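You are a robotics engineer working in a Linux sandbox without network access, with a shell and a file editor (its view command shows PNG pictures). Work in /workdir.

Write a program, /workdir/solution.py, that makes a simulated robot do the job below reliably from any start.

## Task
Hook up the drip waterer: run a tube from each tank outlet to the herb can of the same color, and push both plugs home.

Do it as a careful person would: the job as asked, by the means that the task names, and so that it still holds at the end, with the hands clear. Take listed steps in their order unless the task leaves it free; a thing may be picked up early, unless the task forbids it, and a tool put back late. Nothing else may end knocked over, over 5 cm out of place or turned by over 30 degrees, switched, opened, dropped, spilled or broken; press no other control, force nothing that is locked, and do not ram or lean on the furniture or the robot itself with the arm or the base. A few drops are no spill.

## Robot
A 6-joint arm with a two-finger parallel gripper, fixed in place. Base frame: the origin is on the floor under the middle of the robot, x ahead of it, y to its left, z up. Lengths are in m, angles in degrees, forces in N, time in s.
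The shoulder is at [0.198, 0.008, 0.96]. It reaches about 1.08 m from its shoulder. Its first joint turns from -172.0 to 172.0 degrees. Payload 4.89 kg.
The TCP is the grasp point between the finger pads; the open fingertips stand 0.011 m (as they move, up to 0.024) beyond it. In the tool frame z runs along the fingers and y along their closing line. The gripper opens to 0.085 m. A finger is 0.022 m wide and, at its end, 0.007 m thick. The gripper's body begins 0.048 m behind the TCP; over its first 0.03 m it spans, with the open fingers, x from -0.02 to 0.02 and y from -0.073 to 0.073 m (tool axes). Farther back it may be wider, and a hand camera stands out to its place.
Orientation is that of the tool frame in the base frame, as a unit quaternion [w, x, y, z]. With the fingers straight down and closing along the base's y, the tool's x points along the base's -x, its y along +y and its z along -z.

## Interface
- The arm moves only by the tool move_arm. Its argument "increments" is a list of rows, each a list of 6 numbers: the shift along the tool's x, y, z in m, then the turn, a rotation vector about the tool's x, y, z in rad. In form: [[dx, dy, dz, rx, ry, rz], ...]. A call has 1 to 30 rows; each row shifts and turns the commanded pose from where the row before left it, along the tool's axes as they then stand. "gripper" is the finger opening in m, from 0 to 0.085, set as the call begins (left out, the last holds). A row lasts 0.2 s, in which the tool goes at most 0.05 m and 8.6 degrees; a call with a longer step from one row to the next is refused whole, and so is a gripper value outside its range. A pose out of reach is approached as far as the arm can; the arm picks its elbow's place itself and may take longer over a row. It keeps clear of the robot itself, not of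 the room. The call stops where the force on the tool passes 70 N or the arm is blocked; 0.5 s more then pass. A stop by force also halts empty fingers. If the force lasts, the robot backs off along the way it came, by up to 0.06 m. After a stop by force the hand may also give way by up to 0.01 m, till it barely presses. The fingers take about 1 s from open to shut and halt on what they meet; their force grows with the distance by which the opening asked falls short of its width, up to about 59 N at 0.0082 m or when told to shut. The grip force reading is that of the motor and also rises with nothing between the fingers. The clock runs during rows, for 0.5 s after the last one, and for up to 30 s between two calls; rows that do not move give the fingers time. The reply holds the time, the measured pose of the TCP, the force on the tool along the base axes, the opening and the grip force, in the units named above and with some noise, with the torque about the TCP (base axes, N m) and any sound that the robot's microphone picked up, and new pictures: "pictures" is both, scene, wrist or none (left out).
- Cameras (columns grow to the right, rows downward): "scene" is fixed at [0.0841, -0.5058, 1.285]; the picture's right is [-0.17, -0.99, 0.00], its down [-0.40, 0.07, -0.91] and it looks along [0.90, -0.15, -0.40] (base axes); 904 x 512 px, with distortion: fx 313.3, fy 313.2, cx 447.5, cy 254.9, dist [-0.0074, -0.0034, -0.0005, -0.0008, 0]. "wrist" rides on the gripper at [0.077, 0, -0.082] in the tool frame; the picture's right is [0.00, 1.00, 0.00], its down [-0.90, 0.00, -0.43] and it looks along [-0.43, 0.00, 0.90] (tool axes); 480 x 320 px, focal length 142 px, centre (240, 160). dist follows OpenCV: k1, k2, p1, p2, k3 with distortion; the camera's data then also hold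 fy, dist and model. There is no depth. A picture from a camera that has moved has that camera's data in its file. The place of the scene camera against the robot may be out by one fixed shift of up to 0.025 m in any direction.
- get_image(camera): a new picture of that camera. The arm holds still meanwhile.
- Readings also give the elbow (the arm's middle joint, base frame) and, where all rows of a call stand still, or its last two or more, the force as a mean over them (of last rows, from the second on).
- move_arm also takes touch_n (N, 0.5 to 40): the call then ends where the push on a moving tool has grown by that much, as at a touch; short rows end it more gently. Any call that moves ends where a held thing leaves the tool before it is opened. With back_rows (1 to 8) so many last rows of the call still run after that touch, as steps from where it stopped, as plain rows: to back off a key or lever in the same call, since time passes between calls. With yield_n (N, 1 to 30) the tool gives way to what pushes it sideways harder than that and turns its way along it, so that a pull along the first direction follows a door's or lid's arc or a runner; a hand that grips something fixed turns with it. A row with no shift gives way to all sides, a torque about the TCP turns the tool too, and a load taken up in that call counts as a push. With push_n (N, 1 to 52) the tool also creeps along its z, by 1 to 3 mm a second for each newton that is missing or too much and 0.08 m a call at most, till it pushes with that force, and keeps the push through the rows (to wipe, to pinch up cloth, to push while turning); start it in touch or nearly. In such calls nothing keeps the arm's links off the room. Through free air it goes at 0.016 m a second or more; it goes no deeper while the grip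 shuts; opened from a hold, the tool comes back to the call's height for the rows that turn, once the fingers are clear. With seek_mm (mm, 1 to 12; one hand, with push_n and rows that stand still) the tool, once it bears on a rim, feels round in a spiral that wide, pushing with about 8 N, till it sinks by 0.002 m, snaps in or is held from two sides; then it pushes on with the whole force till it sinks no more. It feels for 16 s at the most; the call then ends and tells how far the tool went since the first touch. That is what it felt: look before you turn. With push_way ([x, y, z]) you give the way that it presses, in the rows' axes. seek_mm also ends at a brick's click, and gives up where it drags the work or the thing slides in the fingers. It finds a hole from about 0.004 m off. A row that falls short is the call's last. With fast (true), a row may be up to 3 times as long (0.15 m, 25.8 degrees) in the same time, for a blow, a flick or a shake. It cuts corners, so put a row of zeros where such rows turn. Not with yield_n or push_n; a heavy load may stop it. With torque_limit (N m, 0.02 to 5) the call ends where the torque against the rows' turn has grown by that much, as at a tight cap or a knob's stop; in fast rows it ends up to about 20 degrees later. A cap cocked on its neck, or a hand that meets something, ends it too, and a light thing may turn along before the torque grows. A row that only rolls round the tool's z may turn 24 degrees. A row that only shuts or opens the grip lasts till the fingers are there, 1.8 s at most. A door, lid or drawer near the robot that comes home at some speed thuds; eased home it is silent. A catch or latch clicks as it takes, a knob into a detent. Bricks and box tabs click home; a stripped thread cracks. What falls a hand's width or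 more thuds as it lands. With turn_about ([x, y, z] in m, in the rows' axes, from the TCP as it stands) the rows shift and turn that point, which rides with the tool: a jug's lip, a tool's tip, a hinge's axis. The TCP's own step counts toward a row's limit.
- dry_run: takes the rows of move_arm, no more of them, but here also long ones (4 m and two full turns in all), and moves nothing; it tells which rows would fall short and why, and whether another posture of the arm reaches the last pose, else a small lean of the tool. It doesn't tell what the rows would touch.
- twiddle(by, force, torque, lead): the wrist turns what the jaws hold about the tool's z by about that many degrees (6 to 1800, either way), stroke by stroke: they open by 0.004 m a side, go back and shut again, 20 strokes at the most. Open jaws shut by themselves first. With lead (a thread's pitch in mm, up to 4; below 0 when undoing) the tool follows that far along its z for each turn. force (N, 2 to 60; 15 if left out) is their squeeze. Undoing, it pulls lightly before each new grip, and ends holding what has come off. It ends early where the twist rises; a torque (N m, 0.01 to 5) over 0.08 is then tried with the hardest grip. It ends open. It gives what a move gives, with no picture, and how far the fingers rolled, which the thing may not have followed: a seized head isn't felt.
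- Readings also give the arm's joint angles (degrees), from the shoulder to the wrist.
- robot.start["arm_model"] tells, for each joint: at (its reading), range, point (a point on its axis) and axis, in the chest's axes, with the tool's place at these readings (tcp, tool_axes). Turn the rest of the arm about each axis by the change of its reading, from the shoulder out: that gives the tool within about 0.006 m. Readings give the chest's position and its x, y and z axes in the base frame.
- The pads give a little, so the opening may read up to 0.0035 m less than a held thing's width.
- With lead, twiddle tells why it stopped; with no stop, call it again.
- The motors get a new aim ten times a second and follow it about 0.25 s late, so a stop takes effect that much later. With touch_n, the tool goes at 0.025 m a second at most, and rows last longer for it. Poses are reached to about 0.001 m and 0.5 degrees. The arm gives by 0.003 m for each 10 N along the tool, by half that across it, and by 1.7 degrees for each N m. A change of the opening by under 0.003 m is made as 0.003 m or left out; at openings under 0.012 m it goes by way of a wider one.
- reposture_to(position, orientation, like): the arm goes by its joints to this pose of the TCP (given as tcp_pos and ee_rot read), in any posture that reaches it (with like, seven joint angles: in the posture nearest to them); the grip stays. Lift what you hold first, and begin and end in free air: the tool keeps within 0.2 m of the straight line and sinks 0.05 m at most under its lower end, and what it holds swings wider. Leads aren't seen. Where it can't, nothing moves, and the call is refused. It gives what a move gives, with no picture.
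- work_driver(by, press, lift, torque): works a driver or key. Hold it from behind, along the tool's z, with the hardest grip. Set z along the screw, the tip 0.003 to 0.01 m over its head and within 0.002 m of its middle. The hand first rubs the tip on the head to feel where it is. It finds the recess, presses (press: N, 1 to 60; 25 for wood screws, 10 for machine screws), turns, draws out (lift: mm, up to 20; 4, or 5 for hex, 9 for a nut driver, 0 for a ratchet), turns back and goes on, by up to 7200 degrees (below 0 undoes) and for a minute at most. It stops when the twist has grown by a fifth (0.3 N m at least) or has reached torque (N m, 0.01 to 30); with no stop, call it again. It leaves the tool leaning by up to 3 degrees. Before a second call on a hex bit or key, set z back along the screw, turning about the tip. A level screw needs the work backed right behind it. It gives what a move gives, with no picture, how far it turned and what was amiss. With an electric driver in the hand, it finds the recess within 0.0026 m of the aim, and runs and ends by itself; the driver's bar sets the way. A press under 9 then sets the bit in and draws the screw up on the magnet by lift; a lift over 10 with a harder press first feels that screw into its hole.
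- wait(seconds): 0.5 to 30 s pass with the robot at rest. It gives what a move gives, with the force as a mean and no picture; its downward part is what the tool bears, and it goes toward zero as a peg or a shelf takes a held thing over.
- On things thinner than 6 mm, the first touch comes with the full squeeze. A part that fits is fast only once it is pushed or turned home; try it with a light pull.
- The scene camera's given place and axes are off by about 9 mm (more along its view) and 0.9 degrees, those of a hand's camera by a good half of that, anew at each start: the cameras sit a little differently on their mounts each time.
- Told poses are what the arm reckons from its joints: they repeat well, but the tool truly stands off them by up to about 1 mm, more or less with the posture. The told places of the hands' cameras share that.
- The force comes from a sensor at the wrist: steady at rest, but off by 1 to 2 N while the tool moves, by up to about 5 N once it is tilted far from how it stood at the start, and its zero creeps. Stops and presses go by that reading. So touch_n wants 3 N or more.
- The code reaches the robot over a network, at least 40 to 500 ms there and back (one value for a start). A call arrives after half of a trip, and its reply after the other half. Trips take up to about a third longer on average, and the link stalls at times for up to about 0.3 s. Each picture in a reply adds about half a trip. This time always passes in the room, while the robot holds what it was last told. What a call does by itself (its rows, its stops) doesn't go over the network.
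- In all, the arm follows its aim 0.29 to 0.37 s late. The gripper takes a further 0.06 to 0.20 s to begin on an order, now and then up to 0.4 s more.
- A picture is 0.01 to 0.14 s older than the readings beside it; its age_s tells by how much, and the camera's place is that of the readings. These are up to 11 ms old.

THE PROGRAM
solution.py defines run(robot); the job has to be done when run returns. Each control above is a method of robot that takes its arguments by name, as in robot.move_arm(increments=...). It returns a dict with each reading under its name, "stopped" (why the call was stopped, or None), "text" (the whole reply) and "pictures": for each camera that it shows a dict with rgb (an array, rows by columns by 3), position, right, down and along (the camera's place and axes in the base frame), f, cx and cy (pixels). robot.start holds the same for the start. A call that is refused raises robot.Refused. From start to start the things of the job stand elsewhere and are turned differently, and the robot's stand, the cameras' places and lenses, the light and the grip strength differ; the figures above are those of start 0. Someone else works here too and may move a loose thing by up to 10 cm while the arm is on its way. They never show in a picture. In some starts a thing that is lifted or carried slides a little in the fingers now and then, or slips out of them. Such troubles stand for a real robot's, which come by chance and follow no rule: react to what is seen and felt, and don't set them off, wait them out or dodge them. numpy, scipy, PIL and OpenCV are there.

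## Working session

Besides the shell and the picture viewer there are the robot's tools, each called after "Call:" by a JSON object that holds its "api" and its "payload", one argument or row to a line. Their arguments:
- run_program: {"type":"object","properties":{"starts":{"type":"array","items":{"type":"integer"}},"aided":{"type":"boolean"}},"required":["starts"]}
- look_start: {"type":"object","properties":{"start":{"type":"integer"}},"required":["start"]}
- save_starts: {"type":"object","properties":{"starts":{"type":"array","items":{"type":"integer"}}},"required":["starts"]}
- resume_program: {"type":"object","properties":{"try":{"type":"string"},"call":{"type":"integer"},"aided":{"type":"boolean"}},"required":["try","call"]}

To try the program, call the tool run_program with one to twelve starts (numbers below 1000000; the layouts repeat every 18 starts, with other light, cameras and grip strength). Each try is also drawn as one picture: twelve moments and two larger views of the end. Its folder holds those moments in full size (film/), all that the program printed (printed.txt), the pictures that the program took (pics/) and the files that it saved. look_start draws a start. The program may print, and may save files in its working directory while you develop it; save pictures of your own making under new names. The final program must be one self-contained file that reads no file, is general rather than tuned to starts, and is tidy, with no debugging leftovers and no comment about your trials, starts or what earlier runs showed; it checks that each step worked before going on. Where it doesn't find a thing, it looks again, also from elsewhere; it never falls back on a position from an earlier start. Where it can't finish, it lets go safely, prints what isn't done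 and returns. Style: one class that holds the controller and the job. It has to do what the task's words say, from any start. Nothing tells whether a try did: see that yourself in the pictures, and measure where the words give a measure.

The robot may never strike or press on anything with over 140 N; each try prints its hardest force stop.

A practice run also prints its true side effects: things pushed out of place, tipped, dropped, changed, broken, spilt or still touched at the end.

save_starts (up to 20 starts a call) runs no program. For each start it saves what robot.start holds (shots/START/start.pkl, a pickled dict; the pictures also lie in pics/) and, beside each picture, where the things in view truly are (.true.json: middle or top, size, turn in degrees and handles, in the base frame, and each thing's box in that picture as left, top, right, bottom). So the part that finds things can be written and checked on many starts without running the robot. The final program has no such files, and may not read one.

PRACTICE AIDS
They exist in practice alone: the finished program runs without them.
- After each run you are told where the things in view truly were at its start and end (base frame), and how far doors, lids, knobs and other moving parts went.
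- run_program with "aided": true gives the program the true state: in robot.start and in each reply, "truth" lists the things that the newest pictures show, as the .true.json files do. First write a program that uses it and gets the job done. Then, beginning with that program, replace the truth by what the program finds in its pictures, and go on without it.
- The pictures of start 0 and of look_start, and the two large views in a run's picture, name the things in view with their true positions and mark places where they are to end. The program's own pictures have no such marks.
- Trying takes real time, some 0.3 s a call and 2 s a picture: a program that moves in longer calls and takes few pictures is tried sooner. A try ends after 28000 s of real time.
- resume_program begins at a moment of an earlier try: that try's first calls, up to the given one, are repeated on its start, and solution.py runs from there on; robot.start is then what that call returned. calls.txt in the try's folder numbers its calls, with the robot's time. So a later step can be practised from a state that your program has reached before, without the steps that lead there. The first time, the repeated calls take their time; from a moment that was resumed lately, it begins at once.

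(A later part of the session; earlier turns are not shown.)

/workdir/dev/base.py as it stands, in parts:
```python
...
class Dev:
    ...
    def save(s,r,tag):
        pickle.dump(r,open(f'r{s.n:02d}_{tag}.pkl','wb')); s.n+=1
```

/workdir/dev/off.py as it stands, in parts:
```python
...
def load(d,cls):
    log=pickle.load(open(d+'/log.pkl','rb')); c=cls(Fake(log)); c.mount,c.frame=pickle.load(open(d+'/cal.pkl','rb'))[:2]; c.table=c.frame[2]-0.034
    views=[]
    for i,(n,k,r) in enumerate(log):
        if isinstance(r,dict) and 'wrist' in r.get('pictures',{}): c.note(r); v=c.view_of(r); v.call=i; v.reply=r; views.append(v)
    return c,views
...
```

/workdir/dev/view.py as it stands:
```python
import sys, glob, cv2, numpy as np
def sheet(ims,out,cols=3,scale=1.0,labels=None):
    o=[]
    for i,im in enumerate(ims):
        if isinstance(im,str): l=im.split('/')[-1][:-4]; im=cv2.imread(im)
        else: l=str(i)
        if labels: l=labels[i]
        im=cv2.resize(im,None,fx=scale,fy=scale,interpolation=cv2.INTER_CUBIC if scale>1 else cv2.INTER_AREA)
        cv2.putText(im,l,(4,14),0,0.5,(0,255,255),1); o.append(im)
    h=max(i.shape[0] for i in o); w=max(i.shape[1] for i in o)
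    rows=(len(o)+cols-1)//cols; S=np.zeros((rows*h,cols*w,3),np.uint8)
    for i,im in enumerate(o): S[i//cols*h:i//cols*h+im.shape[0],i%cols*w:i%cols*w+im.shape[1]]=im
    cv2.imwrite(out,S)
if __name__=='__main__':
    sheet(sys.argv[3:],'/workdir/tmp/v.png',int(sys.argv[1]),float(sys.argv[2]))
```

```bash
cd /workdir; cat dev/parts/50_plan.py
```

```text
    # Room for the hand

    @staticmethod
    def hand_points(opening):
        """Points on the outside of the hand, in the tool's axes."""
        half = opening / 2
        outline = np.array([(FINGER_REACH, -0.011, 0.011, half + FINGER_THICKNESS),
                            (-0.010, -0.011, 0.011, half + 0.014), (-0.028, -0.018, 0.018, half + 0.032),
                            (-0.060, -0.02, 0.02, 0.066), (-0.068, -0.04, 0.095, 0.05), (-0.100, -0.07, 0.095, 0.045),
                            (-0.140, -0.07, 0.06, 0.045), (-0.240, -0.05, 0.05, 0.05)])
        depths = np.r_[np.arange(FINGER_REACH, -0.07, -0.006), np.arange(-0.07, -0.24, -0.015)]
        front, back, side = (np.interp(-depths, -outline[:, 0], outline[:, k])[:, None, None] for k in (1, 2, 3))
        x = front + (back - front) * np.linspace(0, 1, 4)[:, None]
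        y = side * np.linspace(-1, 1, 5)
        return np.stack(np.broadcast_arrays(x, y, depths[:, None, None]), -1).reshape(-1, 3)

    def clearance(self, pose, opening, apart_from=None):
        """How far the hand stays from the waterer and from the plugs that are home."""
        pos, axes = self.tool_at(pose)
        points = self.local(pos + self.hand_points(opening) @ axes.T)[:, None]
        boxes = BODY + [(self.seat(socket) - [0.03, 0.008, 0.008], self.seat(socket) + [0.01, 0.008, 0.008])
                        for socket in self.filled - {apart_from}]
        low, high = np.moveaxis(np.array(boxes, float), 1, 0)
        return np.linalg.norm(np.maximum(np.maximum(low - points, points - high), 0), axis=-1).min()

    def footprint(self, at, turn, inner, outer, lengthwise):
        """Points on the table in two strips that run along this heading, on either side of a place."""
        across = np.linspace(inner, outer, 5)
        return (at + np.linspace(*lengthwise, 9)[:, None, None] * self.unit(turn)
                + np.r_[-across, across][:, None] * self.unit(turn + np.pi / 2)).reshape(-1, 2)

    def from_plugs(self, points, plugs):
        """How far the nearest of these points is from the skin of these plugs."""
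        least = 1.0
        for plug in plugs:
            along, across = (np.abs((points - plug.at) @ self.unit(plug.turn + angle)) for angle in (0, np.pi / 2))
            for half, radius in ((PLUG_NOSE + 0.001, PLUG_RADIUS), (PLUG_HALF, 0.0035)):
                outside = np.stack([along - half, across - radius])
                distances = np.linalg.norm(np.maximum(outside, 0), axis=0) + np.minimum(outside.max(0), 0)
                least = min(least, distances.min())
        return least

    @staticmethod
    def from_tubes(points, tubes):
        """How far the nearest of these points is from the skin of these tubes, seen from above."""
        return min([cdist(points, tube.line[:, :2]).min() - TUBE_RADIUS for tube in tubes] + [1.0])

    def from_edge(self, at):
        return min(at[AHEAD] - self.table.front, at[RIGHT] - self.table.left, self.table.right - at[RIGHT])

    def setbacks_at(self, at):
        """How often a grip at this place has failed."""
        return sum(np.linalg.norm(at - place) < 0.012 for place in self.setbacks)

    def hooked_up(self):
        return [can for can, outlet in self.outlet_of.items() if {can, outlet} <= self.filled]

    def arc_spans(self, cans):
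        """For each of these cans, between which places (right) its tube runs when it is hooked up."""
        return [np.sort([self.seat(can)[RIGHT], self.seat(self.outlet_of[can])[RIGHT]]) + [-0.06, 0.06] for can in cans]

    def under_arcs(self, right, other):
        """Whether tubes stand out from the waterer anywhere between these two places."""
        return any(low < max(right, other) and high > min(right, other)
                   for low, high in self.arc_spans(self.filled & set(self.outlet_of)))

    def snags_at(self, pose):
        pos, axes = self.tool_at(pose)
        return self.local(pos + SNAGS @ axes.T)

    def depth_in_arcs(self, pose):
        """How deep the fingers or their knuckles reach into the room that the hooked-up tubes take."""
        snags = self.snags_at(pose)
        return max([min(ahead - ARC_FRONT, ARC_TOP - up, right - low, high - right)
                    for low, high in self.arc_spans(self.hooked_up()) for ahead, right, up in snags] + [0.0])

    def among_arcs(self, at):
        """How deep a place lies where tubes that are hooked up may run low enough to get behind a finger."""
        return max([min(at[AHEAD] + 0.085, 0.11 - abs(at[RIGHT] - self.seat(can)[RIGHT]))
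                    for can in self.hooked_up()] + [-1.0])

    # Choosing what to take and where to put it

    def pinch_risk(self, scene, plug):
        """The risk that the fingers meet something else as they come down beside a plug, and their best opening."""
        plugs = [other for other in scene.loose if other is not plug]
        tubes = [tube for tube in scene.tubes if tube is not plug.tube]
        options = []
        for opening in (0.030, 0.026, 0.022):
            ground = self.footprint(plug.at, plug.turn, 0.0105, opening / 2 + FINGER_THICKNESS, (-0.017, 0.008))
            options.append(((0.030 - opening) * 60 + max(0.003 - self.from_plugs(ground, plugs), 0) * 700
                            + 1.5 * (self.from_tubes(ground, tubes) < 0.001), opening))
        risk, opening = min(options)
        return (risk + 2.5 * self.setbacks_at(plug.at) + np.clip(400 * self.among_arcs(plug.at), 0, 8)
                + 3 * (self.from_tubes(plug.at[None], plug.tube.lies_under) < 0.012)), opening

    def socket_pose(self, socket, tilt, spare=0.015):
        """The hand's pose with a plug home in this socket, rolled as little as the arm's reach allows."""
        for roll in rad([0, -8, 8, -16, 16, -24, 24]):
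            pose = np.r_[self.seat(socket), 0, tilt, roll]
            if self.reachable(pose, spare):
                return pose
        return None

    def plan_grip(self, scene, plug, socket):
        """The least risky way to take a plug off the table so that the hand can bring it to the socket."""
        risk, opening = self.pinch_risk(scene, plug)
        risk += 150 * (plug.up - PLUG_RADIUS) + 12 * (self.from_edge(plug.at) < 0)
        best = Rec(risk=np.inf)
        for tilt in rad([18, 12, 24, 30, 35]):
            end = self.socket_pose(socket, tilt)
            for roll in rad([0, -6, 6]):
                pose = np.r_[plug.at, plug.up, plug.turn, tilt, roll]
                if end is not None and self.reachable(pose) and (room := self.clearance(pose, opening)) > 0.004:
                    awkward = abs(tilt - rad(18)) * 3 + abs(roll) * 6 + abs(end[ROLL]) * 2
                    cost = risk + awkward + max(0.012 - room, 0) * 100
                    if cost < best.risk:
                        best = Rec(plug=plug, socket=socket, pose=pose, opening=opening, risk=cost)
                    break
        return best

    def plan_starts(self, scene):
        """The ways to begin the next tube, best first.

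        The row of cans fills outward from where it was begun and the tubes keep their order from left to right, so
        that each one's other plug trails where the hand can get at it.
        """
        done = [socket for socket in self.filled if socket < SOCKETS]
        sockets = [s for s in range(SOCKETS) if s not in done and (not done or s + 1 in done or s - 1 in done)]
        options = []
        for socket in sockets:
            target = self.seat(socket)[RIGHT]
            side = np.sign(socket - np.mean(done)) if done else 0
            for plug in scene.loose:
                other = plug.partner or plug
                lag = other.at[RIGHT] - target
                crowding = min(max(0.085 - (lag * side if done else abs(lag)), 0), max(0.22 - abs(lag), 0))
                rest = [p for p in scene.loose if p.tube is not plug.tube]
                on_left = sum(p.at[RIGHT] < (plug.at[RIGHT] + other.at[RIGHT]) / 2 for p in rest) / 2
                out_of_order = abs(on_left - sum(s not in done for s in range(socket)))
                passed = sum((p.at[RIGHT] - target) * (p.at[RIGHT] - plug.at[RIGHT]) < 0 for p in rest)
                covered = sum(abs(p.at[RIGHT] - target) < 0.05 and p.at[AHEAD] > -0.06 for p in rest)
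                outer_plug = (other.at[RIGHT] - plug.at[RIGHT]) * np.sign(lag) < 0
                off_centre = 0 if done else (socket - SOCKETS // 2) ** 2
                cost = (crowding * 40 + out_of_order * 1.2 + passed * 0.6 + covered * 0.8 + outer_plug * 1.5
                        + off_centre * 0.25 + abs(plug.at[RIGHT] - target) * 4 + plug.doubt
                        + 2 * min(len(plug.tube.lies_under), 2))
                options.append((cost, socket, plug))
        starts = []
        for cost, socket, plug in sorted(options, key=lambda option: option[0])[:12]:
            grip = self.plan_grip(scene, plug, socket)
            starts.append(Rec(plug=plug, grip=grip, wish=cost, cost=cost + grip.risk))
        return sorted(starts, key=lambda start: start.cost)

    def plan_hold(self, scene, plug, wish, farthest=TUBE_LENGTH / 2 - 0.022, flips=(False, True)):
        """Where to take a plug's tube: as near the wished distance behind the plug as there is room for the fingers.

        The hand faces the plug, or away from it when flipped.
        """
        course = plug.course
        others = [tube for tube in scene.tubes if tube is not plug.tube]
        smooth = ndimage.gaussian_filter1d(course, 1.0, axis=0, mode="nearest")
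        best = Rec(risk=np.inf)
        for n in range(3, min(len(course) - 3, int(farthest / STRIDE))):
            at, way = smooth[n, :2], smooth[n - 3] - smooth[n + 3]
            toward = np.arctan2(way[1], way[0])
            up = PLUG_RADIUS - 0.0005 + max(np.median(course[n - 2:n + 3, 2]) - 0.005, 0)
            near = others + [Rec(line=course[np.abs(np.arange(len(course)) - n) > 7])]
            base = (abs(n * STRIDE - wish) * 40 + 40 * (up - PLUG_RADIUS) + 2.5 * self.setbacks_at(at)
                    + np.clip(400 * self.among_arcs(at), 0, 8)
                    + 3 * (1 - self.read(scene.dark, course[n - 1:n + 2, :2]).mean()) * (up < 0.012))
            if base > best.risk or self.from_edge(at) < 0.008:
                continue
            for opening in (0.018, 0.012):
                ground = self.footprint(at, toward, 0.0, opening / 2 + FINGER_THICKNESS, (-FINGER_HALF, FINGER_HALF))
                risk = (base + (0.018 - opening) * 100 + max(0.002 - self.from_plugs(ground, scene.loose), 0) * 1000
                        + min(max(0.002 - self.from_tubes(ground, near), 0) * 900, 4))
                for flipped in flips:
                    turn = self.wrap(toward + np.pi * flipped)
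                    pose = np.r_[at + (FINGER_HALF + 0.0045 - PLUG_NOSE) * self.unit(turn), up, turn, 0, 0]
                    cost = risk + 0.1 * abs(turn)
                    if cost < best.risk and self.reachable(pose) and self.clearance(pose, opening) > 0.006:
                        best = Rec(plug=plug, pose=pose, flipped=flipped, at=at, opening=opening, risk=cost,
                                   behind=PLUG_HALF + n * STRIDE)
        return best

    @staticmethod
    def bend_of(plug):
        return plug.course[min(round(TUBE_LENGTH / 2 / STRIDE), len(plug.course) - 1), :2]

    def swing_way(self, hold, angle, slide):
        """The hand's poses as it swings a leg about the tube's bend: a bit farther than the plug, which lags."""
        bend = self.bend_of(hold.plug)
        arm = hold.pose[:2] - bend
        way = []
        for share in np.linspace(0, 1, 5):
            swung = share * angle * (1.1 + 2 * hold.behind)
            place = bend + min(2 * share, 1) * slide + self.turned(arm, swung)
            turn = np.clip(hold.pose[TURN] + swung, *self.turn_range(hold.pose))
            way.append(self.within_reach(np.r_[place, hold.pose[HEIGHT] + 0.010 + 0.15 * hold.behind, turn, 0, 0]))
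        return way

    def bed_cost(self, at, turn, plugs, tubes):
        """How hard a plug would be to take if it lay here, among these plugs and tubes."""
        pose = np.r_[at, PLUG_RADIUS, turn, rad(18), 0]
        ground = self.footprint(at, turn, 0, 0.025, (-0.03, 0.025))
        crowded = max(0.015 - self.from_plugs(ground, plugs), 0) + max(0.006 - self.from_tubes(ground, tubes), 0)
        cramped = 2 * max(0.025 - self.clearance(pose, 0.03), 0) + np.clip(self.among_arcs(at) + 0.025, 0, 0.05)
        return (crowded * 200 + cramped * 150 + max(-0.18 - at[AHEAD], 0) * 60
                + 20 * (self.from_edge(at) < 0.04) + 20 * (not self.reachable(pose, 0.02)))

    def plan_swing(self, scene, hold, side):
        """How to swing the held leg about the tube's bend, and slide it lengthwise, so that its plug can be taken.

        Of two equal ways, the one toward this side is chosen. The more has been tried in vain, the farther it goes.
        """
        plug, mate = hold.plug, hold.plug.partner
        bend = self.bend_of(plug)
        way = (plug.at - bend) / np.linalg.norm(plug.at - bend)
        anchored = mate is not None and mate is scene.seated
        plugs = [other for other in scene.loose if other.tube is not plug.tube]
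        tubes = [tube for tube in scene.tubes if tube is not plug.tube]
        options = []
        for angle in rad([0, -12, 12, -20, 20, -28, 28, -38, 38, -50, 50, -65, 65, -80, 80, -100, 100]):
            for slide in (0,) if anchored else (0, 0.03, -0.03, -0.06, -0.09):
                at = bend + slide * way + self.turned(plug.at - bend, angle)
                mates = [Rec(at=mate.at + slide * way, turn=mate.turn)] if mate and not anchored else []
                effort = abs(angle) * 1.2 + abs(slide) * 12 - 0.4 * side * np.sign(at[RIGHT] - plug.at[RIGHT])
                too_little = max(min(0.03 + 0.02 * self.in_vain, 0.12) - np.linalg.norm(at - plug.at), 0)
                over_edge = slide < 0 and self.from_edge(bend + slide * way) < -0.02
                cost = self.bed_cost(at, self.wrap(plug.turn + angle), plugs + mates, tubes)
                cost += effort + too_little * 150 + over_edge * 8
                if mate:
                    across = self.turned(mate.at - bend, np.pi / 2) / np.linalg.norm(mate.at - bend)
                    before, after = (hold.at - bend) @ across, (at - bend - slide * way) @ across
                    cost += 12 * (before * np.sign(after) < -0.005) + max(0.06 - abs(after), 0) * 60
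                poses = self.swing_way(hold, angle, slide * way)
                depths = [self.depth_in_arcs(pose) for pose in poses]
                options.append(Rec(cost=cost + (max(depths) - depths[0]) * 100, way=poses))
        return min(options, key=lambda option: option.cost)

    def plan_overhang(self, scene):
        """Where to take the tube being hooked up if it runs out toward the table's edge: as far out as it is seen."""
        history = self.follow(scene.chart, scene.seated)
        course = self.course_to(history, len(history) - 1, 0)
        self.say("overhang?", course[-1], self.from_edge(course[-1]), history[-1][0][0, 5])
        reach, way = len(course) * STRIDE, course[-1] - course[-7]
        tip = course[-1] + (TUBE_LENGTH + 2 * PLUG_HALF - reach) * way / np.linalg.norm(way)
        if self.from_edge(tip) > 0.01:
            return Rec(risk=np.inf)
        course[:, HEIGHT] = np.maximum(course[:, HEIGHT] - 0.008, TUBE_RADIUS)
        return self.plan_hold(scene, Rec(course=course, tube=scene.seated.tube), reach, reach, flips=[False])

    def plan_haul(self, scene, hold):
        """The hand's poses as it lifts an overhanging end and swings it into the aisle, to the side with more room."""
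        tubes = [tube for tube in scene.tubes if tube is not scene.seated.tube]
        options = []
        for side in (-1, 1):
            way = [np.r_[ahead, scene.seated.at[RIGHT] + side * aside, up, -side * rad(turn), 0, 0]
                   for ahead, aside, up, turn in ((-0.19, 0.02, 0.11, 15), (-0.17, 0.08, 0.09, 75),
                                                  (-0.17, 0.11, 0.04, 110))]
            for pose in way:
                pose[TURN] = np.clip(pose[TURN], *self.turn_range(pose))
            at = way[-1][:2] - (TUBE_LENGTH + 2 * PLUG_HALF - hold.behind) * self.unit(way[-1][TURN])
            cost = self.bed_cost(at, side * np.pi / 2, scene.loose, tubes) + 10 * abs(at[RIGHT])
            options.append(Rec(cost=cost, way=[self.within_reach(pose) for pose in way]))
        return min(options, key=lambda option: option.cost).way

    def plan_lift(self, scene):
        """How to take, beside its bend, a loose tube that lies on the one being hooked up, or one on top of that."""
        own = scene.seated.tube
        options = [Rec(risk=np.inf)]
        higher = [top for cover in own.lies_under for top in cover.lies_under]
        for indirect, tubes in enumerate((own.lies_under, higher)):
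            for tube in tubes:
                for plug in tube.ends if tube is not own and len(tube.ends) == 2 else []:
                    hold = self.plan_hold(scene, plug, TUBE_LENGTH / 2 - 0.038, flips=[False])
                    hold.risk += 1.5 * indirect + 3 * any(top is not own for top in tube.lies_under)
                    options.append(hold)
        return min(options, key=lambda hold: hold.risk)

    def plan_landing(self, scene, hold):
        """Where to lay a tube held beside its bend, off the one being hooked up: the pose as its plugs touch down."""
        tube, own = hold.plug.tube, scene.seated.tube
        tubes = [other for other in scene.tubes if other is not tube and other is not own]
        plugs = [other for other in scene.loose if other.tube is not tube]
        side = np.sign(tube.line[:, RIGHT].mean() - scene.seated.at[RIGHT])
        best = Rec(cost=np.inf)
        for turn in rad([0, -30, 30, -60, 60, -90, 90]):
            for at in np.mgrid[-0.075:-0.2:-0.035, -0.34:0.39:0.02].reshape(2, -1).T:
                bend = at - (TUBE_LENGTH / 2 + 0.01) * self.unit(turn)
                if self.from_edge(bend) < 0.015:
                    continue
                body = self.footprint(at, turn, 0, 0.03, (-0.19, 0.02))
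                head = self.footprint(at, turn, 0, 0.04, (-0.02, 0.03))
                on_own = max(0.04 - self.from_tubes(body, [own]), 0)
                on_plugs = sum(max(0.08 - np.linalg.norm(other.at - at), 0) for other in plugs)
                on_tubes = sum((self.from_tubes(head, [other]) < 0.004) + 0.7 * (self.from_tubes(body, [other]) < 0.01)
                               for other in tubes)
                in_arcs = (np.clip(self.among_arcs(at) + 0.05, 0, 0.05)
                           + 0.6 * self.depth_in_arcs(np.r_[at - 0.1 * self.unit(turn), 0.02, turn, 0, 0]))
                near_edge = max(self.table.left + 0.07 - bend[RIGHT], bend[RIGHT] + 0.02 - self.table.right, 0)
                cost = (on_own * 200 + on_plugs * 50 + on_tubes + in_arcs * 100 + near_edge * 15 + abs(turn) * 0.5
                        + abs(at[RIGHT] - scene.seated.at[RIGHT] - side * 0.2) * 4)
                for tilt in rad([-45, -25]):
                    touch = np.r_[at + (0.115 - hold.behind) * self.unit(turn), 0.26, turn, tilt, 0]
                    if cost + tilt * 3 < best.cost and all(map(self.reachable, (touch, np.r_[at, 0, turn, 0, 0]))):
                        best = Rec(cost=cost + tilt * 3, touch=touch)
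        return best

    def plan_pull(self, scene, plugs):
        """How to take one of these plugs, or its tube close behind it, whichever way it lies.

        A tube that lies under another would carry that one along, so it has to wait as long as there is other work.
        """
        options = [Rec(risk=np.inf)]
        for plug in plugs:
            hold = self.plan_hold(scene, plug, 0.012, 0.10)
            covered = 8 * bool(plug.tube.lies_under)
            hold.risk += 2 + covered
            options.append(hold)
            risk, opening = self.pinch_risk(scene, plug)
            risk += covered
            for flipped in (False, True):
                for tilt in rad([0, 15]):
                    turn = self.wrap(plug.turn + np.pi * flipped)
                    pose = np.r_[plug.at, max(plug.up - 0.003, PLUG_RADIUS), turn, tilt, 0]
                    if self.reachable(pose) and (room := self.clearance(pose, opening)) > 0.004:
                        options.append(Rec(plug=plug, pose=pose, flipped=flipped, opening=opening, behind=0.0,
                                           risk=risk + tilt + 0.3 * abs(pose[TURN]) + max(0.012 - room, 0) * 100
                                           + max(plug.at[AHEAD] + 0.12, 0) * 10))
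        return min(options, key=lambda option: option.risk)

    def plan_lane(self, tubes, flipped, behind):
        """The hand's poses as it draws a hanging tube down along the aisle, plug first and clear of these tubes.

        The tube springs together and rolls its plugs to one side, so the lane keeps as far from the edge as it can.
        """
        points = np.concatenate([tube.line[:, :2] for tube in tubes] + [np.empty((0, 2))])
        spans = self.arc_spans(self.hooked_up())
        size = 1 - behind / TUBE_LENGTH
        options = []
        for heading in rad([-100, -90, -80, 80, 90, 100]):
            along, turn = self.unit(heading), self.wrap(heading + np.pi * flipped)
            for end in np.mgrid[-0.16:-0.07:0.02, -0.34:0.39:0.02].reshape(2, -1).T:
                lane = end - np.linspace(0.37, 0, 10)[:, None] * along
                poses = [np.r_[end - (behind + 0.3 * size * left) * along, 0.04 + size * up, turn, 0, 0]
                         for left, up in ((1, 0.38), (1, 0.31), (0.7, 0.27), (0.4, 0.2), (0.15, 0.1), (0, 0))]
                near_edge = sum(max(self.table.front + 0.19 - at[AHEAD], 0) + 2 * max(0.06 - self.from_edge(at), 0)
                                for at in (lane[0], end))
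                in_arcs = max([min(ahead + 0.01 - ARC_FRONT, right + 0.02 - low, high + 0.02 - right)
                               for ahead, right in lane for low, high in spans] + [0])
                crowding = np.clip((0.12 - cdist(points, lane).min(1)) / 0.08, 0, 1).sum() / 50
                too_far = not (self.reachable(poses[0], 0.03) and self.reachable(poses[-1], 0.03))
                cost = near_edge * 40 + in_arcs * 150 + self.depth_in_arcs(poses[-1]) * 20 + crowding + too_far * 20
                options.append(Rec(cost=cost + 30 * max(lane[0, AHEAD] + 0.08, 0), poses=poses))
        best = min(options, key=lambda option: option.cost)
        self.say("lane", best.poses[0][:2], best.poses[-1][:2], best.cost)
        return [self.within_reach(pose) for pose in best.poses]
```

```bash
cd /workdir; python3 dev/view.py 2 0.6 runs/053_start2020/map_552.png runs/053_start2020/map_577.png runs/053_start2026/map_519.png runs/053_start2026/map_547.png; cat > tmp/pl.py <<'E'
import pickle,sys,numpy as np
log=pickle.load(open(sys.argv[1]+'/log.pkl','rb'))
for i in range(int(sys.argv[2]),int(sys.argv[3])+1):
    n,kw,r=log[i]
    print(i,n,len(kw.get('increments',[])),{k:v for k,v in kw.items() if k!='increments'},np.round(r['tcp_pos'],3),np.round(r['force'],1),r['finger_gap'],r.get('heard'),(r['stopped'] or '')[:70])
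E
python3 tmp/pl.py runs/053_start2020 557 578; python3 tmp/pl.py runs/053_start2026 525 545
```

```text
557 move_arm 4 {'pictures': 'none', 'gripper': 0.0} [ 0.662 -0.33   0.767] [-0.5  0.3 -0.5] 0.0148 None 
558 move_arm 7 {'pictures': 'none', 'touch_n': 9} [ 0.662 -0.33   0.797] [-0.9  0.4 -0.4] 0.0148 None 
559 move_arm 30 {'pictures': 'none', 'touch_n': 4} [ 0.549 -0.329  0.969] [-0.2  1.  -0.1] 0.0148 None 
560 move_arm 30 {'pictures': 'none', 'touch_n': 4} [ 0.571 -0.327  1.205] [-1.2  0.8 -0.6] 0.0148 None 
561 move_arm 3 {'pictures': 'none', 'touch_n': 4} [ 0.574 -0.327  1.229] [-0.6  0.  -0.8] 0.0148 None 
562 move_arm 29 {'pictures': 'none'} [ 0.589 -0.116  1.178] [-0.5  0.8 -0.5] 0.0148 None 
563 move_arm 30 {'pictures': 'none'} [0.59  0.098 0.951] [-0.3  0.6 -0.3] 0.0148 None 
564 move_arm 16 {'pictures': 'none'} [0.589 0.184 0.796] [-1.1  0.4  0.1] 0.0148 None 
565 move_arm 1 {'pictures': 'none'} [0.591 0.183 0.784] [-1.3  0.2 -0.3] 0.0148 None 
566 move_arm 5 {'pictures': 'none', 'touch_n': 7} [0.591 0.184 0.771] [-0.4  0.4  0.2] 0.0148 None stopped in row 5: the force on the tool changed by as much as was aske
567 move_arm 4 {'pictures': 'none', 'gripper': 0.026} [0.591 0.184 0.771] [-0.5  0.4  0. ] 0.0264 None 
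568 move_arm 3 {'pictures': 'none'} [0.59  0.184 0.806] [-0.5  0.9 -0.7] 0.0264 None 
569 move_arm 9 {'pictures': 'none', 'touch_n': 7} [0.511 0.185 0.807] [-0.4  1.3 -0.2] 0.0264 None 
570 move_arm 5 {'pictures': 'none'} [0.51  0.184 0.907] [-0.4  1.  -0.3] 0.0264 None 
571 move_arm 15 {'pictures': 'wrist', 'gripper': 0.016} [0.583 0.138 0.908] [-1.4  0.8 -0.2] 0.0264 None 
572 move_arm 6 {'pictures': 'wrist', 'gripper': 0.016} [ 0.544 -0.007  0.908] [-1.   1.6 -0.5] 0.0264 None 
573 move_arm 6 {'pictures': 'wrist', 'gripper': 0.016} [ 0.583 -0.152  0.908] [-1.2  0.7  0.1] 0.0264 None 
574 move_arm 6 {'pictures': 'wrist', 'gripper': 0.016} [ 0.544 -0.297  0.907] [-0.3  1.4  0. ] 0.0264 None 
575 move_arm 6 {'pictures': 'wrist', 'gripper': 0.016} [ 0.569 -0.387  0.909] [-0.9  1.1 -0.3] 0.0164 thud stopped in row 3: the held thing left the tool; the commanded pose is 
576 move_arm 1 {'pictures': 'none', 'touch_n': 7} [ 0.564 -0.387  0.908] [-0.8  1.   0.4] 0.0164 thud 
577 move_arm 2 {'pictures': 'none'} [ 0.564 -0.386  0.909] [-0.7  1.  -0.1] 0.0164 None 
578 move_arm 3 {'pictures': 'none', 'gripper': 0.03} [ 0.57  -0.316  0.91 ] [-1.3  0.4 -0.1] 0.0304 None 
525 move_arm 4 {'pictures': 'none', 'gripper': 0.0} [0.707 0.323 0.794] [0.  3.9 0.8] 0.0147 None 
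526 move_arm 2 {'pictures': 'none'} [0.707 0.323 0.794] [0.1 3.5 0.7] 0.0147 None 
527 move_arm 16 {'pictures': 'none'} [0.672 0.322 0.794] [-0.6  0.8  0.4] 0.0147 pop 
528 move_arm 4 {'pictures': 'none', 'touch_n': 7} [0.671 0.322 0.828] [-0.8  0.9 -0.3] 0.0147 None 
529 move_arm 6 {'pictures': 'none', 'touch_n': 7} [0.615 0.323 0.829] [-0.3  0.6  0.3] 0.0147 None 
530 move_arm 30 {'pictures': 'none', 'touch_n': 4} [0.545 0.321 1.023] [-0.4  0.7 -0.1] 0.0147 None 
531 move_arm 26 {'pictures': 'none', 'touch_n': 4} [0.573 0.32  1.228] [-0.8  1.   0.2] 0.0147 None 
532 move_arm 27 {'pictures': 'none'} [0.589 0.231 1.178] [-0.6  1.1  0.4] 0.0147 None 
533 move_arm 30 {'pictures': 'none'} [0.587 0.444 0.951] [-0.4  0.9  0.7] 0.0147 None 
534 move_arm 16 {'pictures': 'none'} [0.586 0.53  0.796] [-0.5  0.7  0.7] 0.0147 None 
535 move_arm 1 {'pictures': 'none'} [0.589 0.531 0.784] [-0.9  0.8  0.8] 0.0147 None 
536 move_arm 5 {'pictures': 'none', 'touch_n': 7} [0.589 0.53  0.773] [-0.3  1.1  1.8] 0.0147 None stopped in row 5: the force on the tool changed by as much as was aske
537 move_arm 4 {'pictures': 'none', 'gripper': 0.026} [0.589 0.53  0.773] [-0.6  0.9  1.2] 0.0265 None 
538 move_arm 3 {'pictures': 'none'} [0.589 0.53  0.808] [-1.   0.8  0.1] 0.0265 None 
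539 move_arm 8 {'pictures': 'none', 'touch_n': 7} [0.51  0.53  0.807] [-0.4  0.5  0.4] 0.0265 None 
540 move_arm 5 {'pictures': 'none'} [0.508 0.531 0.908] [-0.6  0.6  0.7] 0.026 thud, thud 
541 move_arm 15 {'pictures': 'wrist', 'gripper': 0.016} [0.582 0.485 0.908] [-0.6  1.7  0.5] 0.016 None 
542 move_arm 6 {'pictures': 'wrist', 'gripper': 0.016} [0.544 0.341 0.907] [-0.6  1.8  1. ] 0.016 None 
543 move_arm 6 {'pictures': 'wrist', 'gripper': 0.016} [0.582 0.194 0.909] [-0.7  1.4  0.5] 0.016 None 
544 move_arm 6 {'pictures': 'wrist', 'gripper': 0.016} [0.544 0.05  0.908] [-0.5  1.1  0.8] 0.016 None 
545 move_arm 6 {'pictures': 'wrist', 'gripper': 0.016} [ 0.58  -0.095  0.909] [-0.6  1.2  0.6] 0.016 None 
```

View /workdir/tmp/v.png

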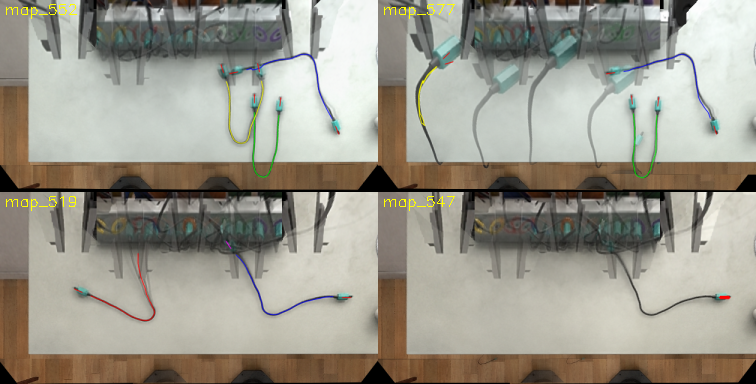

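```bash
cd /workdir; ls runs/053_start2020/pics | grep -E '^57[0-9].*png'; python3 dev/view.py 2 1.0 runs/053_start2020/pics/571_wrist.png runs/053_start2020/pics/574_wrist.png; cat dev/parts/00_head.py dev/parts/10_motion.py
```

```text
571_wrist.png
572_wrist.png
573_wrist.png
574_wrist.png
575_wrist.png
579_wrist.png
"""Hooks up the drip waterer: one tube from each herb can to the tank outlet of the same colour.

Places on the waterer are given as (ahead, right, up): from the table top under the middle of the cans' row of
sockets, as seen by someone who faces the sockets. A hand pose is (ahead, right, up, turn, tilt, roll): the middle and
heading of a plug between the fingertips, how far the hand leans back from it, and how far it is rolled about it.
"""
from types import SimpleNamespace as Rec

import cv2
import numpy as np
from scipy import ndimage
from scipy.optimize import least_squares, linear_sum_assignment
from scipy.spatial import cKDTree
from scipy.spatial.distance import cdist
from scipy.spatial.transform import Rotation

rad = np.radians
UP = np.array([0.0, 0.0, 1.0])
STILL = [0.0] * 6
AHEAD, RIGHT, HEIGHT, TURN, TILT, ROLL = range(6)

# The waterer. Sockets 0 to 6 are those of the cans, 7 to 13 those of the tank, each row from left to right.
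SOCKETS = 7
PITCH = 0.064
RAIL_HEIGHT, RAIL_HALF = 0.034, 0.232
TANK_RISE, TANK_SETBACK = 0.124, 0.100
BODY = [((0, -RAIL_HALF, 0), (0.1, RAIL_HALF, 0.056)), ((0.012, -0.225, 0), (0.1, 0.225, 0.125)),
        ((TANK_SETBACK, -0.24, 0), (0.22, 0.24, 0.2))]
RING_OUTER, RING_INNER, RING_HOLE = 0.0143, 0.0078, 0.003

# The tubes and their plugs.
TUBE_LENGTH, TUBE_RADIUS = 0.345, 0.0025
PLUG_RADIUS = 0.0075
PLUG_HALF, PLUG_NOSE, PLUG_BODY = 0.022, 0.0113, (-0.0142, 0.0108)

# The mast on the robot's platform (x, y), and how far from it the elbow and the wrist have to stay.
MAST = np.array([-0.107, -0.163])
ELBOW_ROOM, WRIST_ROOM = 0.1, 0.135

# The hand and its ways.
FINGER_HALF, FINGER_THICKNESS, FINGER_REACH = 0.011, 0.007, 0.0235
HOVER, STANDOFF = 0.035, 0.02
AISLE = -0.15
GIVE = 0.0003
EMPTY_GAP = 0.0008

# The tubes that are hooked up stand out from the waterer as arcs, which can catch on a knuckle or behind a finger.
ARC_FRONT, ARC_TOP = -0.125, 0.18
SNAGS = np.array([[0, -0.055, -0.078], [0, 0.055, -0.078], [0, 0, 0.015]])

# The table and the map of its top. Its true height is measured; the usual one only aims the first look.
USUAL_HEIGHT = 0.75
CELL = 0.0015
MAP_FROM, MAP_TO = np.array([-0.39, -0.51]), np.array([0.16, 0.51])
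WORK_HALF = 0.45
LEVEL_STEP = 0.003
LEVELS = TUBE_RADIUS + LEVEL_STEP * np.arange(22)

# Where the hand stops for pictures: (ahead, right, up, turn to the left, tilt) for the rings, and without the turn for
# the table. Angles are in degrees here.
RING_STOPS = [(-0.10, 0.0, 0.154, 0, 30), (-0.07, -0.14, 0.124, -25, 20), (-0.03, -0.13, 0.204, 15, 0),
              (-0.01, -0.10, 0.194, -10, 35), (-0.01, 0.10, 0.194, 10, 35), (-0.03, 0.13, 0.204, -15, 0),
              (-0.07, 0.14, 0.124, 25, 20), (-0.07, -0.07, 0.085, 0, 8), (-0.07, 0.07, 0.085, 0, 8)]
TABLE_STOPS = [(-0.14, -0.29, 0.15, 8), (-0.18, -0.145, 0.15, 2), (-0.14, 0, 0.15, 8), (-0.18, 0.145, 0.15, 2),
               (-0.14, 0.29, 0.15, 8)]
CLOSER_STOPS = [(0.0, -0.36, 0.15, 8), (-0.20, -0.35, 0.13, 0), (-0.15, -0.21, 0.11, 14), (-0.15, -0.07, 0.11, 14),
                (-0.15, 0.07, 0.11, 14), (-0.15, 0.21, 0.11, 14), (-0.20, 0.35, 0.13, 0), (0.0, 0.36, 0.15, 8)]

# Tracing tubes: the length of a step, and the cost of leaving a plug without a partner.
STRIDE = 0.004
ALONE = 35


class DripWatererJob:
    def __init__(self, robot):
        self.robot = robot
        self.mount = np.zeros(6)
        self.frame = self.table = None
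        self.outlet_of = {}
        self.filled = set()
        self.pose = None
        self.strangers = []
        self.flanks = {-1, 1}
        self.in_vain = 0
        self.last_can = None
        self.setbacks = []
        self.snaps = self.pops = 0
        self.puzzled = self.shut = False
        self.note(robot.start)
        self.arm = self.measure_arm(robot.start)

    # Geometry

    @staticmethod
    def heading(yaw):
        return np.array([np.cos(yaw), np.sin(yaw), 0.0])

    @staticmethod
    def unit(turn):
        return np.stack([np.cos(turn), np.sin(turn)], -1)

    @staticmethod
    def wrap(angle):
        return (angle + np.pi) % (2 * np.pi) - np.pi

    def turned(self, vector, angle):
        return np.linalg.norm(vector) * self.unit(np.arctan2(vector[1], vector[0]) + angle)

    def leaning(self, yaw, tilt):
        """The tool's axes when it faces along yaw with the fingertips tilted forward."""
        z = self.heading(yaw) * np.sin(tilt) - UP * np.cos(tilt)
        y = self.heading(yaw + np.pi / 2)
        return np.column_stack([np.cross(y, z), y, z])

    def waterer_axes(self):
        return np.column_stack([self.heading(self.frame[3]), self.heading(self.frame[3] - np.pi / 2), UP])

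    def spot(self, ahead, right, up):
        place = np.stack(np.broadcast_arrays(ahead, right, up - RAIL_HEIGHT), -1)
        return self.frame[:3] + place @ self.waterer_axes().T

    def local(self, points):
        return (points - self.frame[:3]) @ self.waterer_axes() + RAIL_HEIGHT * UP

    def sockets(self, frame=None):
        x, y, z, yaw, pitch, setback, rise = self.frame if frame is None else frame
        steps = np.arange(SOCKETS) - SOCKETS // 2
        rail = np.array([x, y, z]) + steps[:, None] * pitch * self.heading(yaw - np.pi / 2)
        return np.concatenate([rail, rail + setback * self.heading(yaw) + rise * UP])

    def seat(self, socket):
        """Where the middle of a plug is when it is home in this socket."""
        return self.local(self.sockets()[socket]) - [PLUG_NOSE, 0, 0]

    def tool_at(self, pose):
        """The TCP's place and the tool's axes for a hand pose. The fingers clear the table and the socket's face."""
        ahead, right, up, turn, tilt, roll = pose
        yaw = self.frame[3] - turn
        axes = self.leaning(yaw, tilt)
        tip = ((PLUG_NOSE - 0.0045 - FINGER_HALF * np.cos(tilt)) * self.heading(yaw)
               + (0.0015 + FINGER_HALF * np.sin(tilt) - PLUG_RADIUS) * UP)
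        rolled = Rotation.from_rotvec(roll * self.heading(yaw)).as_matrix()
        return self.spot(ahead, right, up) + rolled @ (tip - FINGER_REACH * axes[:, 2]), rolled @ axes

    @staticmethod
    def changed(pose, **values):
        pose = np.array(pose, float)
        for name, value in values.items():
            pose[("ahead", "right", "up", "turn", "tilt", "roll").index(name)] = value
        return pose

    # Moving the arm

    def note(self, reply):
        """Keeps the readings of a reply, and counts the plugs that were heard to snap in or to pop out."""
        w, x, y, z = reply["ee_rot"]
        self.pos = np.array(reply["tcp_pos"], float)
        self.axes = Rotation.from_quat([x, y, z, w]).as_matrix()
        steady = "mean force" in reply and not reply.get("stopped")
        self.force = np.array(reply["mean force" if steady else "force"], float)
        self.moment = np.array(reply["moment"], float)
        self.gap = reply["finger_gap"]
        self.fell_short = any(name.startswith("out of reach") for name in reply)
        self.snaps += (reply.get("heard") or "").count("snap")
        self.pops += (reply.get("heard") or "").count("pop")
        return reply

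    @staticmethod
    def measure_arm(start):
        model = start["arm_model"]
        point, axis = np.array(model["point"]), np.array(model["axis"])

        def across(a, b):
            return np.linalg.norm(np.cross(point[b] - point[a], axis[1]))

        return Rec(base=start["chest position"] + point[0], upper=across(1, 3), fore=across(3, 4),
                   offset=(point[5] - point[0]) @ axis[1], wrist=abs((point[6] - point[5]) @ axis[5]),
                   hand=(model["tcp"] - point[5]) @ axis[6])

    def posture(self, pos, axes):
        """The first joint's angle for this tool pose, and the arm's leeway: of its length, or from the mast."""
        arm = self.arm
        wrist = pos - arm.hand * axes[:, 2] - arm.base
        pan = np.arctan2(wrist[1], wrist[0]) - np.arcsin(min(arm.offset / np.hypot(*wrist[:2]), 1.0))
        outward, normal = self.heading(pan), self.heading(pan + np.pi / 2)
        link = np.cross(axes[:, 2], normal)
        stretch = wrist - arm.offset * normal - arm.wrist * link / np.linalg.norm(link)
        length, reach = np.linalg.norm(stretch), stretch @ outward
        fold = np.arccos(min((arm.upper ** 2 + length ** 2 - arm.fore ** 2) / (2 * arm.upper * length), 1.0))
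        elbow = arm.upper * np.cos(np.arctan2(stretch[2], reach) + fold)
        out, aside = np.array([outward[:2], normal[:2]]) @ (MAST - arm.base[:2])
        return pan, min(arm.upper + arm.fore - length,
                        np.hypot(out - elbow, aside - np.clip(aside, 0, arm.offset)) - ELBOW_ROOM,
                        np.hypot(out - np.clip(out, elbow, reach), aside) - ELBOW_ROOM,
                        np.hypot(out - reach, aside) - WRIST_ROOM)

    def leeway(self, pose):
        return self.posture(*self.tool_at(pose))[1]

    def turn_range(self, pose):
        """Between which headings the wrist can turn the hand at this place."""
        pan, _ = self.posture(*self.tool_at(pose))
        return self.wrap(self.frame[3] - pan) + rad([-160, 160])

    def reachable(self, pose, spare=0.012):
        least, most = self.turn_range(pose)
        return self.leeway(pose) > spare and least < pose[TURN] < most

    def within_reach(self, pose, spare=0.012):
        """The pose, shifted level as far as it takes for the arm to reach it."""
        pose = np.array(pose, float)
        for _ in range(30):
            leeway = self.leeway(pose)
            if leeway > spare:
                break
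            slope = np.array([self.leeway(pose + 0.001 * step) - leeway for step in np.eye(6)[:2]])
            pose[:2] += 0.01 * slope / max(np.linalg.norm(slope), 1e-9)
        return pose

    def run_rows(self, rows, pictures="none", **options):
        if "gripper" in options:
            self.shut = options["gripper"] == 0
        while True:
            part, rows = rows[:30], rows[30:]
            reply = self.note(self.robot.move_arm(increments=part, pictures="none" if rows else pictures, **options))
            if self.fell_short and not reply["stopped"]:
                reply["stopped"] = "out of reach"
            if reply["stopped"] or not rows:
                return reply

    def rows_through(self, stations, step):
        """The increments that take the tool through these stations, each a place and its axes."""
        rows, pos, axes = [], self.pos, self.axes
        for next_pos, next_axes in stations:
            shift, turn = next_pos - pos, Rotation.from_matrix(axes.T @ next_axes).as_rotvec()
            count = max(1, int(np.ceil(max(np.linalg.norm(shift) / step, np.linalg.norm(turn) / rad(8.4)))))
            for i in range(count):
                facing = axes @ Rotation.from_rotvec(turn * i / count).as_matrix()
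                rows.append((np.r_[facing.T @ shift, turn] / count).tolist())
            pos, axes = next_pos, next_axes
        return rows

    def move(self, pos, axes, step=0.04, rest=0, **options):
        return self.run_rows(self.rows_through([(pos, axes)], step) + [STILL] * rest, **options)

    def swing_toward(self, pos, axes):
        """Turns the arm about its base till it points the way that it does with the tool at this pose."""
        angle = self.posture(pos, axes)[0] - self.posture(self.pos, self.axes)[0]
        turns = Rotation.from_rotvec(np.linspace(0, angle, 11)[1:, None] * UP).as_matrix()
        stations = [(self.arm.base + turn @ (self.pos - self.arm.base), turn @ self.axes) for turn in turns]
        self.run_rows(self.rows_through(stations, 0.04))

    def travel(self, *poses, step=0.03, rest=0, **options):
        """Takes the hand through these poses, gently where it may get caught. self.pose tells where it got to."""
        path = [self.pose]
        for pose in poses:
            change = pose - path[-1]
            count = int(np.ceil(max(np.linalg.norm(change[:3]) / step, np.linalg.norm(change[3:]) / rad(7), 1e-6)))
            path += [self.within_reach(between, 0) for between in np.linspace(path[-1], pose, count + 1)[1:]]
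        stations = [self.tool_at(pose) for pose in path]
        if any(self.depth_in_arcs(pose) > 0 for pose in path):
            options.setdefault("touch_n", 15)
        reply = self.run_rows(self.rows_through(stations[1:], 0.048) + [STILL] * rest, **options)
        self.pose = path[-1]
        if reply["stopped"]:
            nearest = np.argmin([np.linalg.norm(pos - self.pos) + 0.05 * np.linalg.norm(axes - self.axes)
                                 for pos, axes in stations])
            self.pose = path[nearest]
            self.pose = self.true_pose()
            self.say("STOPPED", self.pose, self.force, reply["stopped"][:60])
        return reply

    def true_pose(self):
        """The commanded pose, shifted to where the hand is measured to be."""
        return self.pose + np.r_[(self.pos - self.tool_at(self.pose)[0]) @ self.waterer_axes(), 0, 0, 0]

    def nudge(self, shift, rows=1, rest=0, **options):
        """Shifts the commanded pose by (ahead, right, up), whatever the load on the hand."""
        row = np.r_[self.axes.T @ self.waterer_axes() @ shift / rows, 0, 0, 0].tolist()
        self.pose = self.pose + np.r_[shift, 0, 0, 0]
        return self.run_rows([row] * rows + [STILL] * rest, **options)

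    def load_since(self, idle):
        return (self.force - idle) @ self.waterer_axes()

    def ease(self, idle, keep=0.0):
        """Gives way to the load on the hand, till no more than this push ahead is left."""
        self.run_rows([STILL] * 2)
        for _ in range(5):
            load = self.load_since(idle)
            load[AHEAD] = min(load[AHEAD] + keep, 0)
            if np.linalg.norm(load) < 3:
                break
            self.nudge(load * GIVE, rows=2, rest=2)
        self.pose = self.true_pose()

    def set_fingers(self, opening, **options):
        return self.run_rows([STILL] * 4, gripper=opening, **options)
```

View /workdir/tmp/v.png

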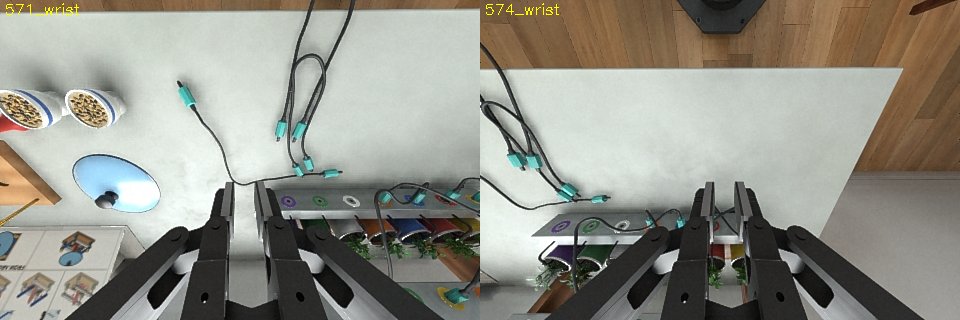

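```bash
cd /workdir; python3 - <<'E'
import pickle,numpy as np
from PIL import Image
log=pickle.load(open('runs/053_start2020/log.pkl','rb'))
ims=[log[i][2]['pictures']['wrist']['rgb'] for i in (571,574)]
Image.fromarray(np.hstack(ims)).save('tmp/v.png')
E
```

```text
(no output)
```

View /workdir/tmp/v.png

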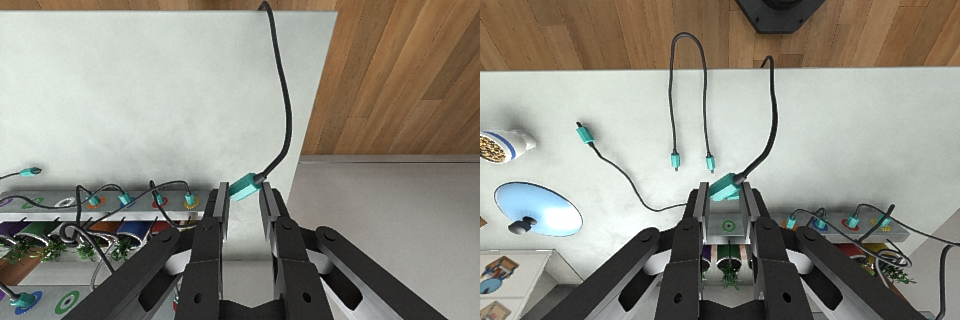

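```bash
cd /workdir; python3 - <<'E'
import pickle,numpy as np
for s in (2012,2026):
    log=pickle.load(open(f'runs/053_start{s}/log.pkl','rb'))
    for i,(n,kw,r) in enumerate(log):
        st=r.get('stopped') or ''
        if st and 'as much as' not in st and 'sank' not in st and 'felt' not in st:
            print(s,i,st[:150],np.round(r['force'],1))
E
```

```text
2012 277 stopped in row 2: the force on the tool passed its limit at 70 N (the readings are from after the stop); the commanded pose is now the measured one [-2.4 -0.4  1.6]
2026 184 stopped in row 13: the force on the tool passed its limit at 71 N (the readings are from after the stop); the commanded pose is now the measured one [-17.   -0.3  -0.3]
```

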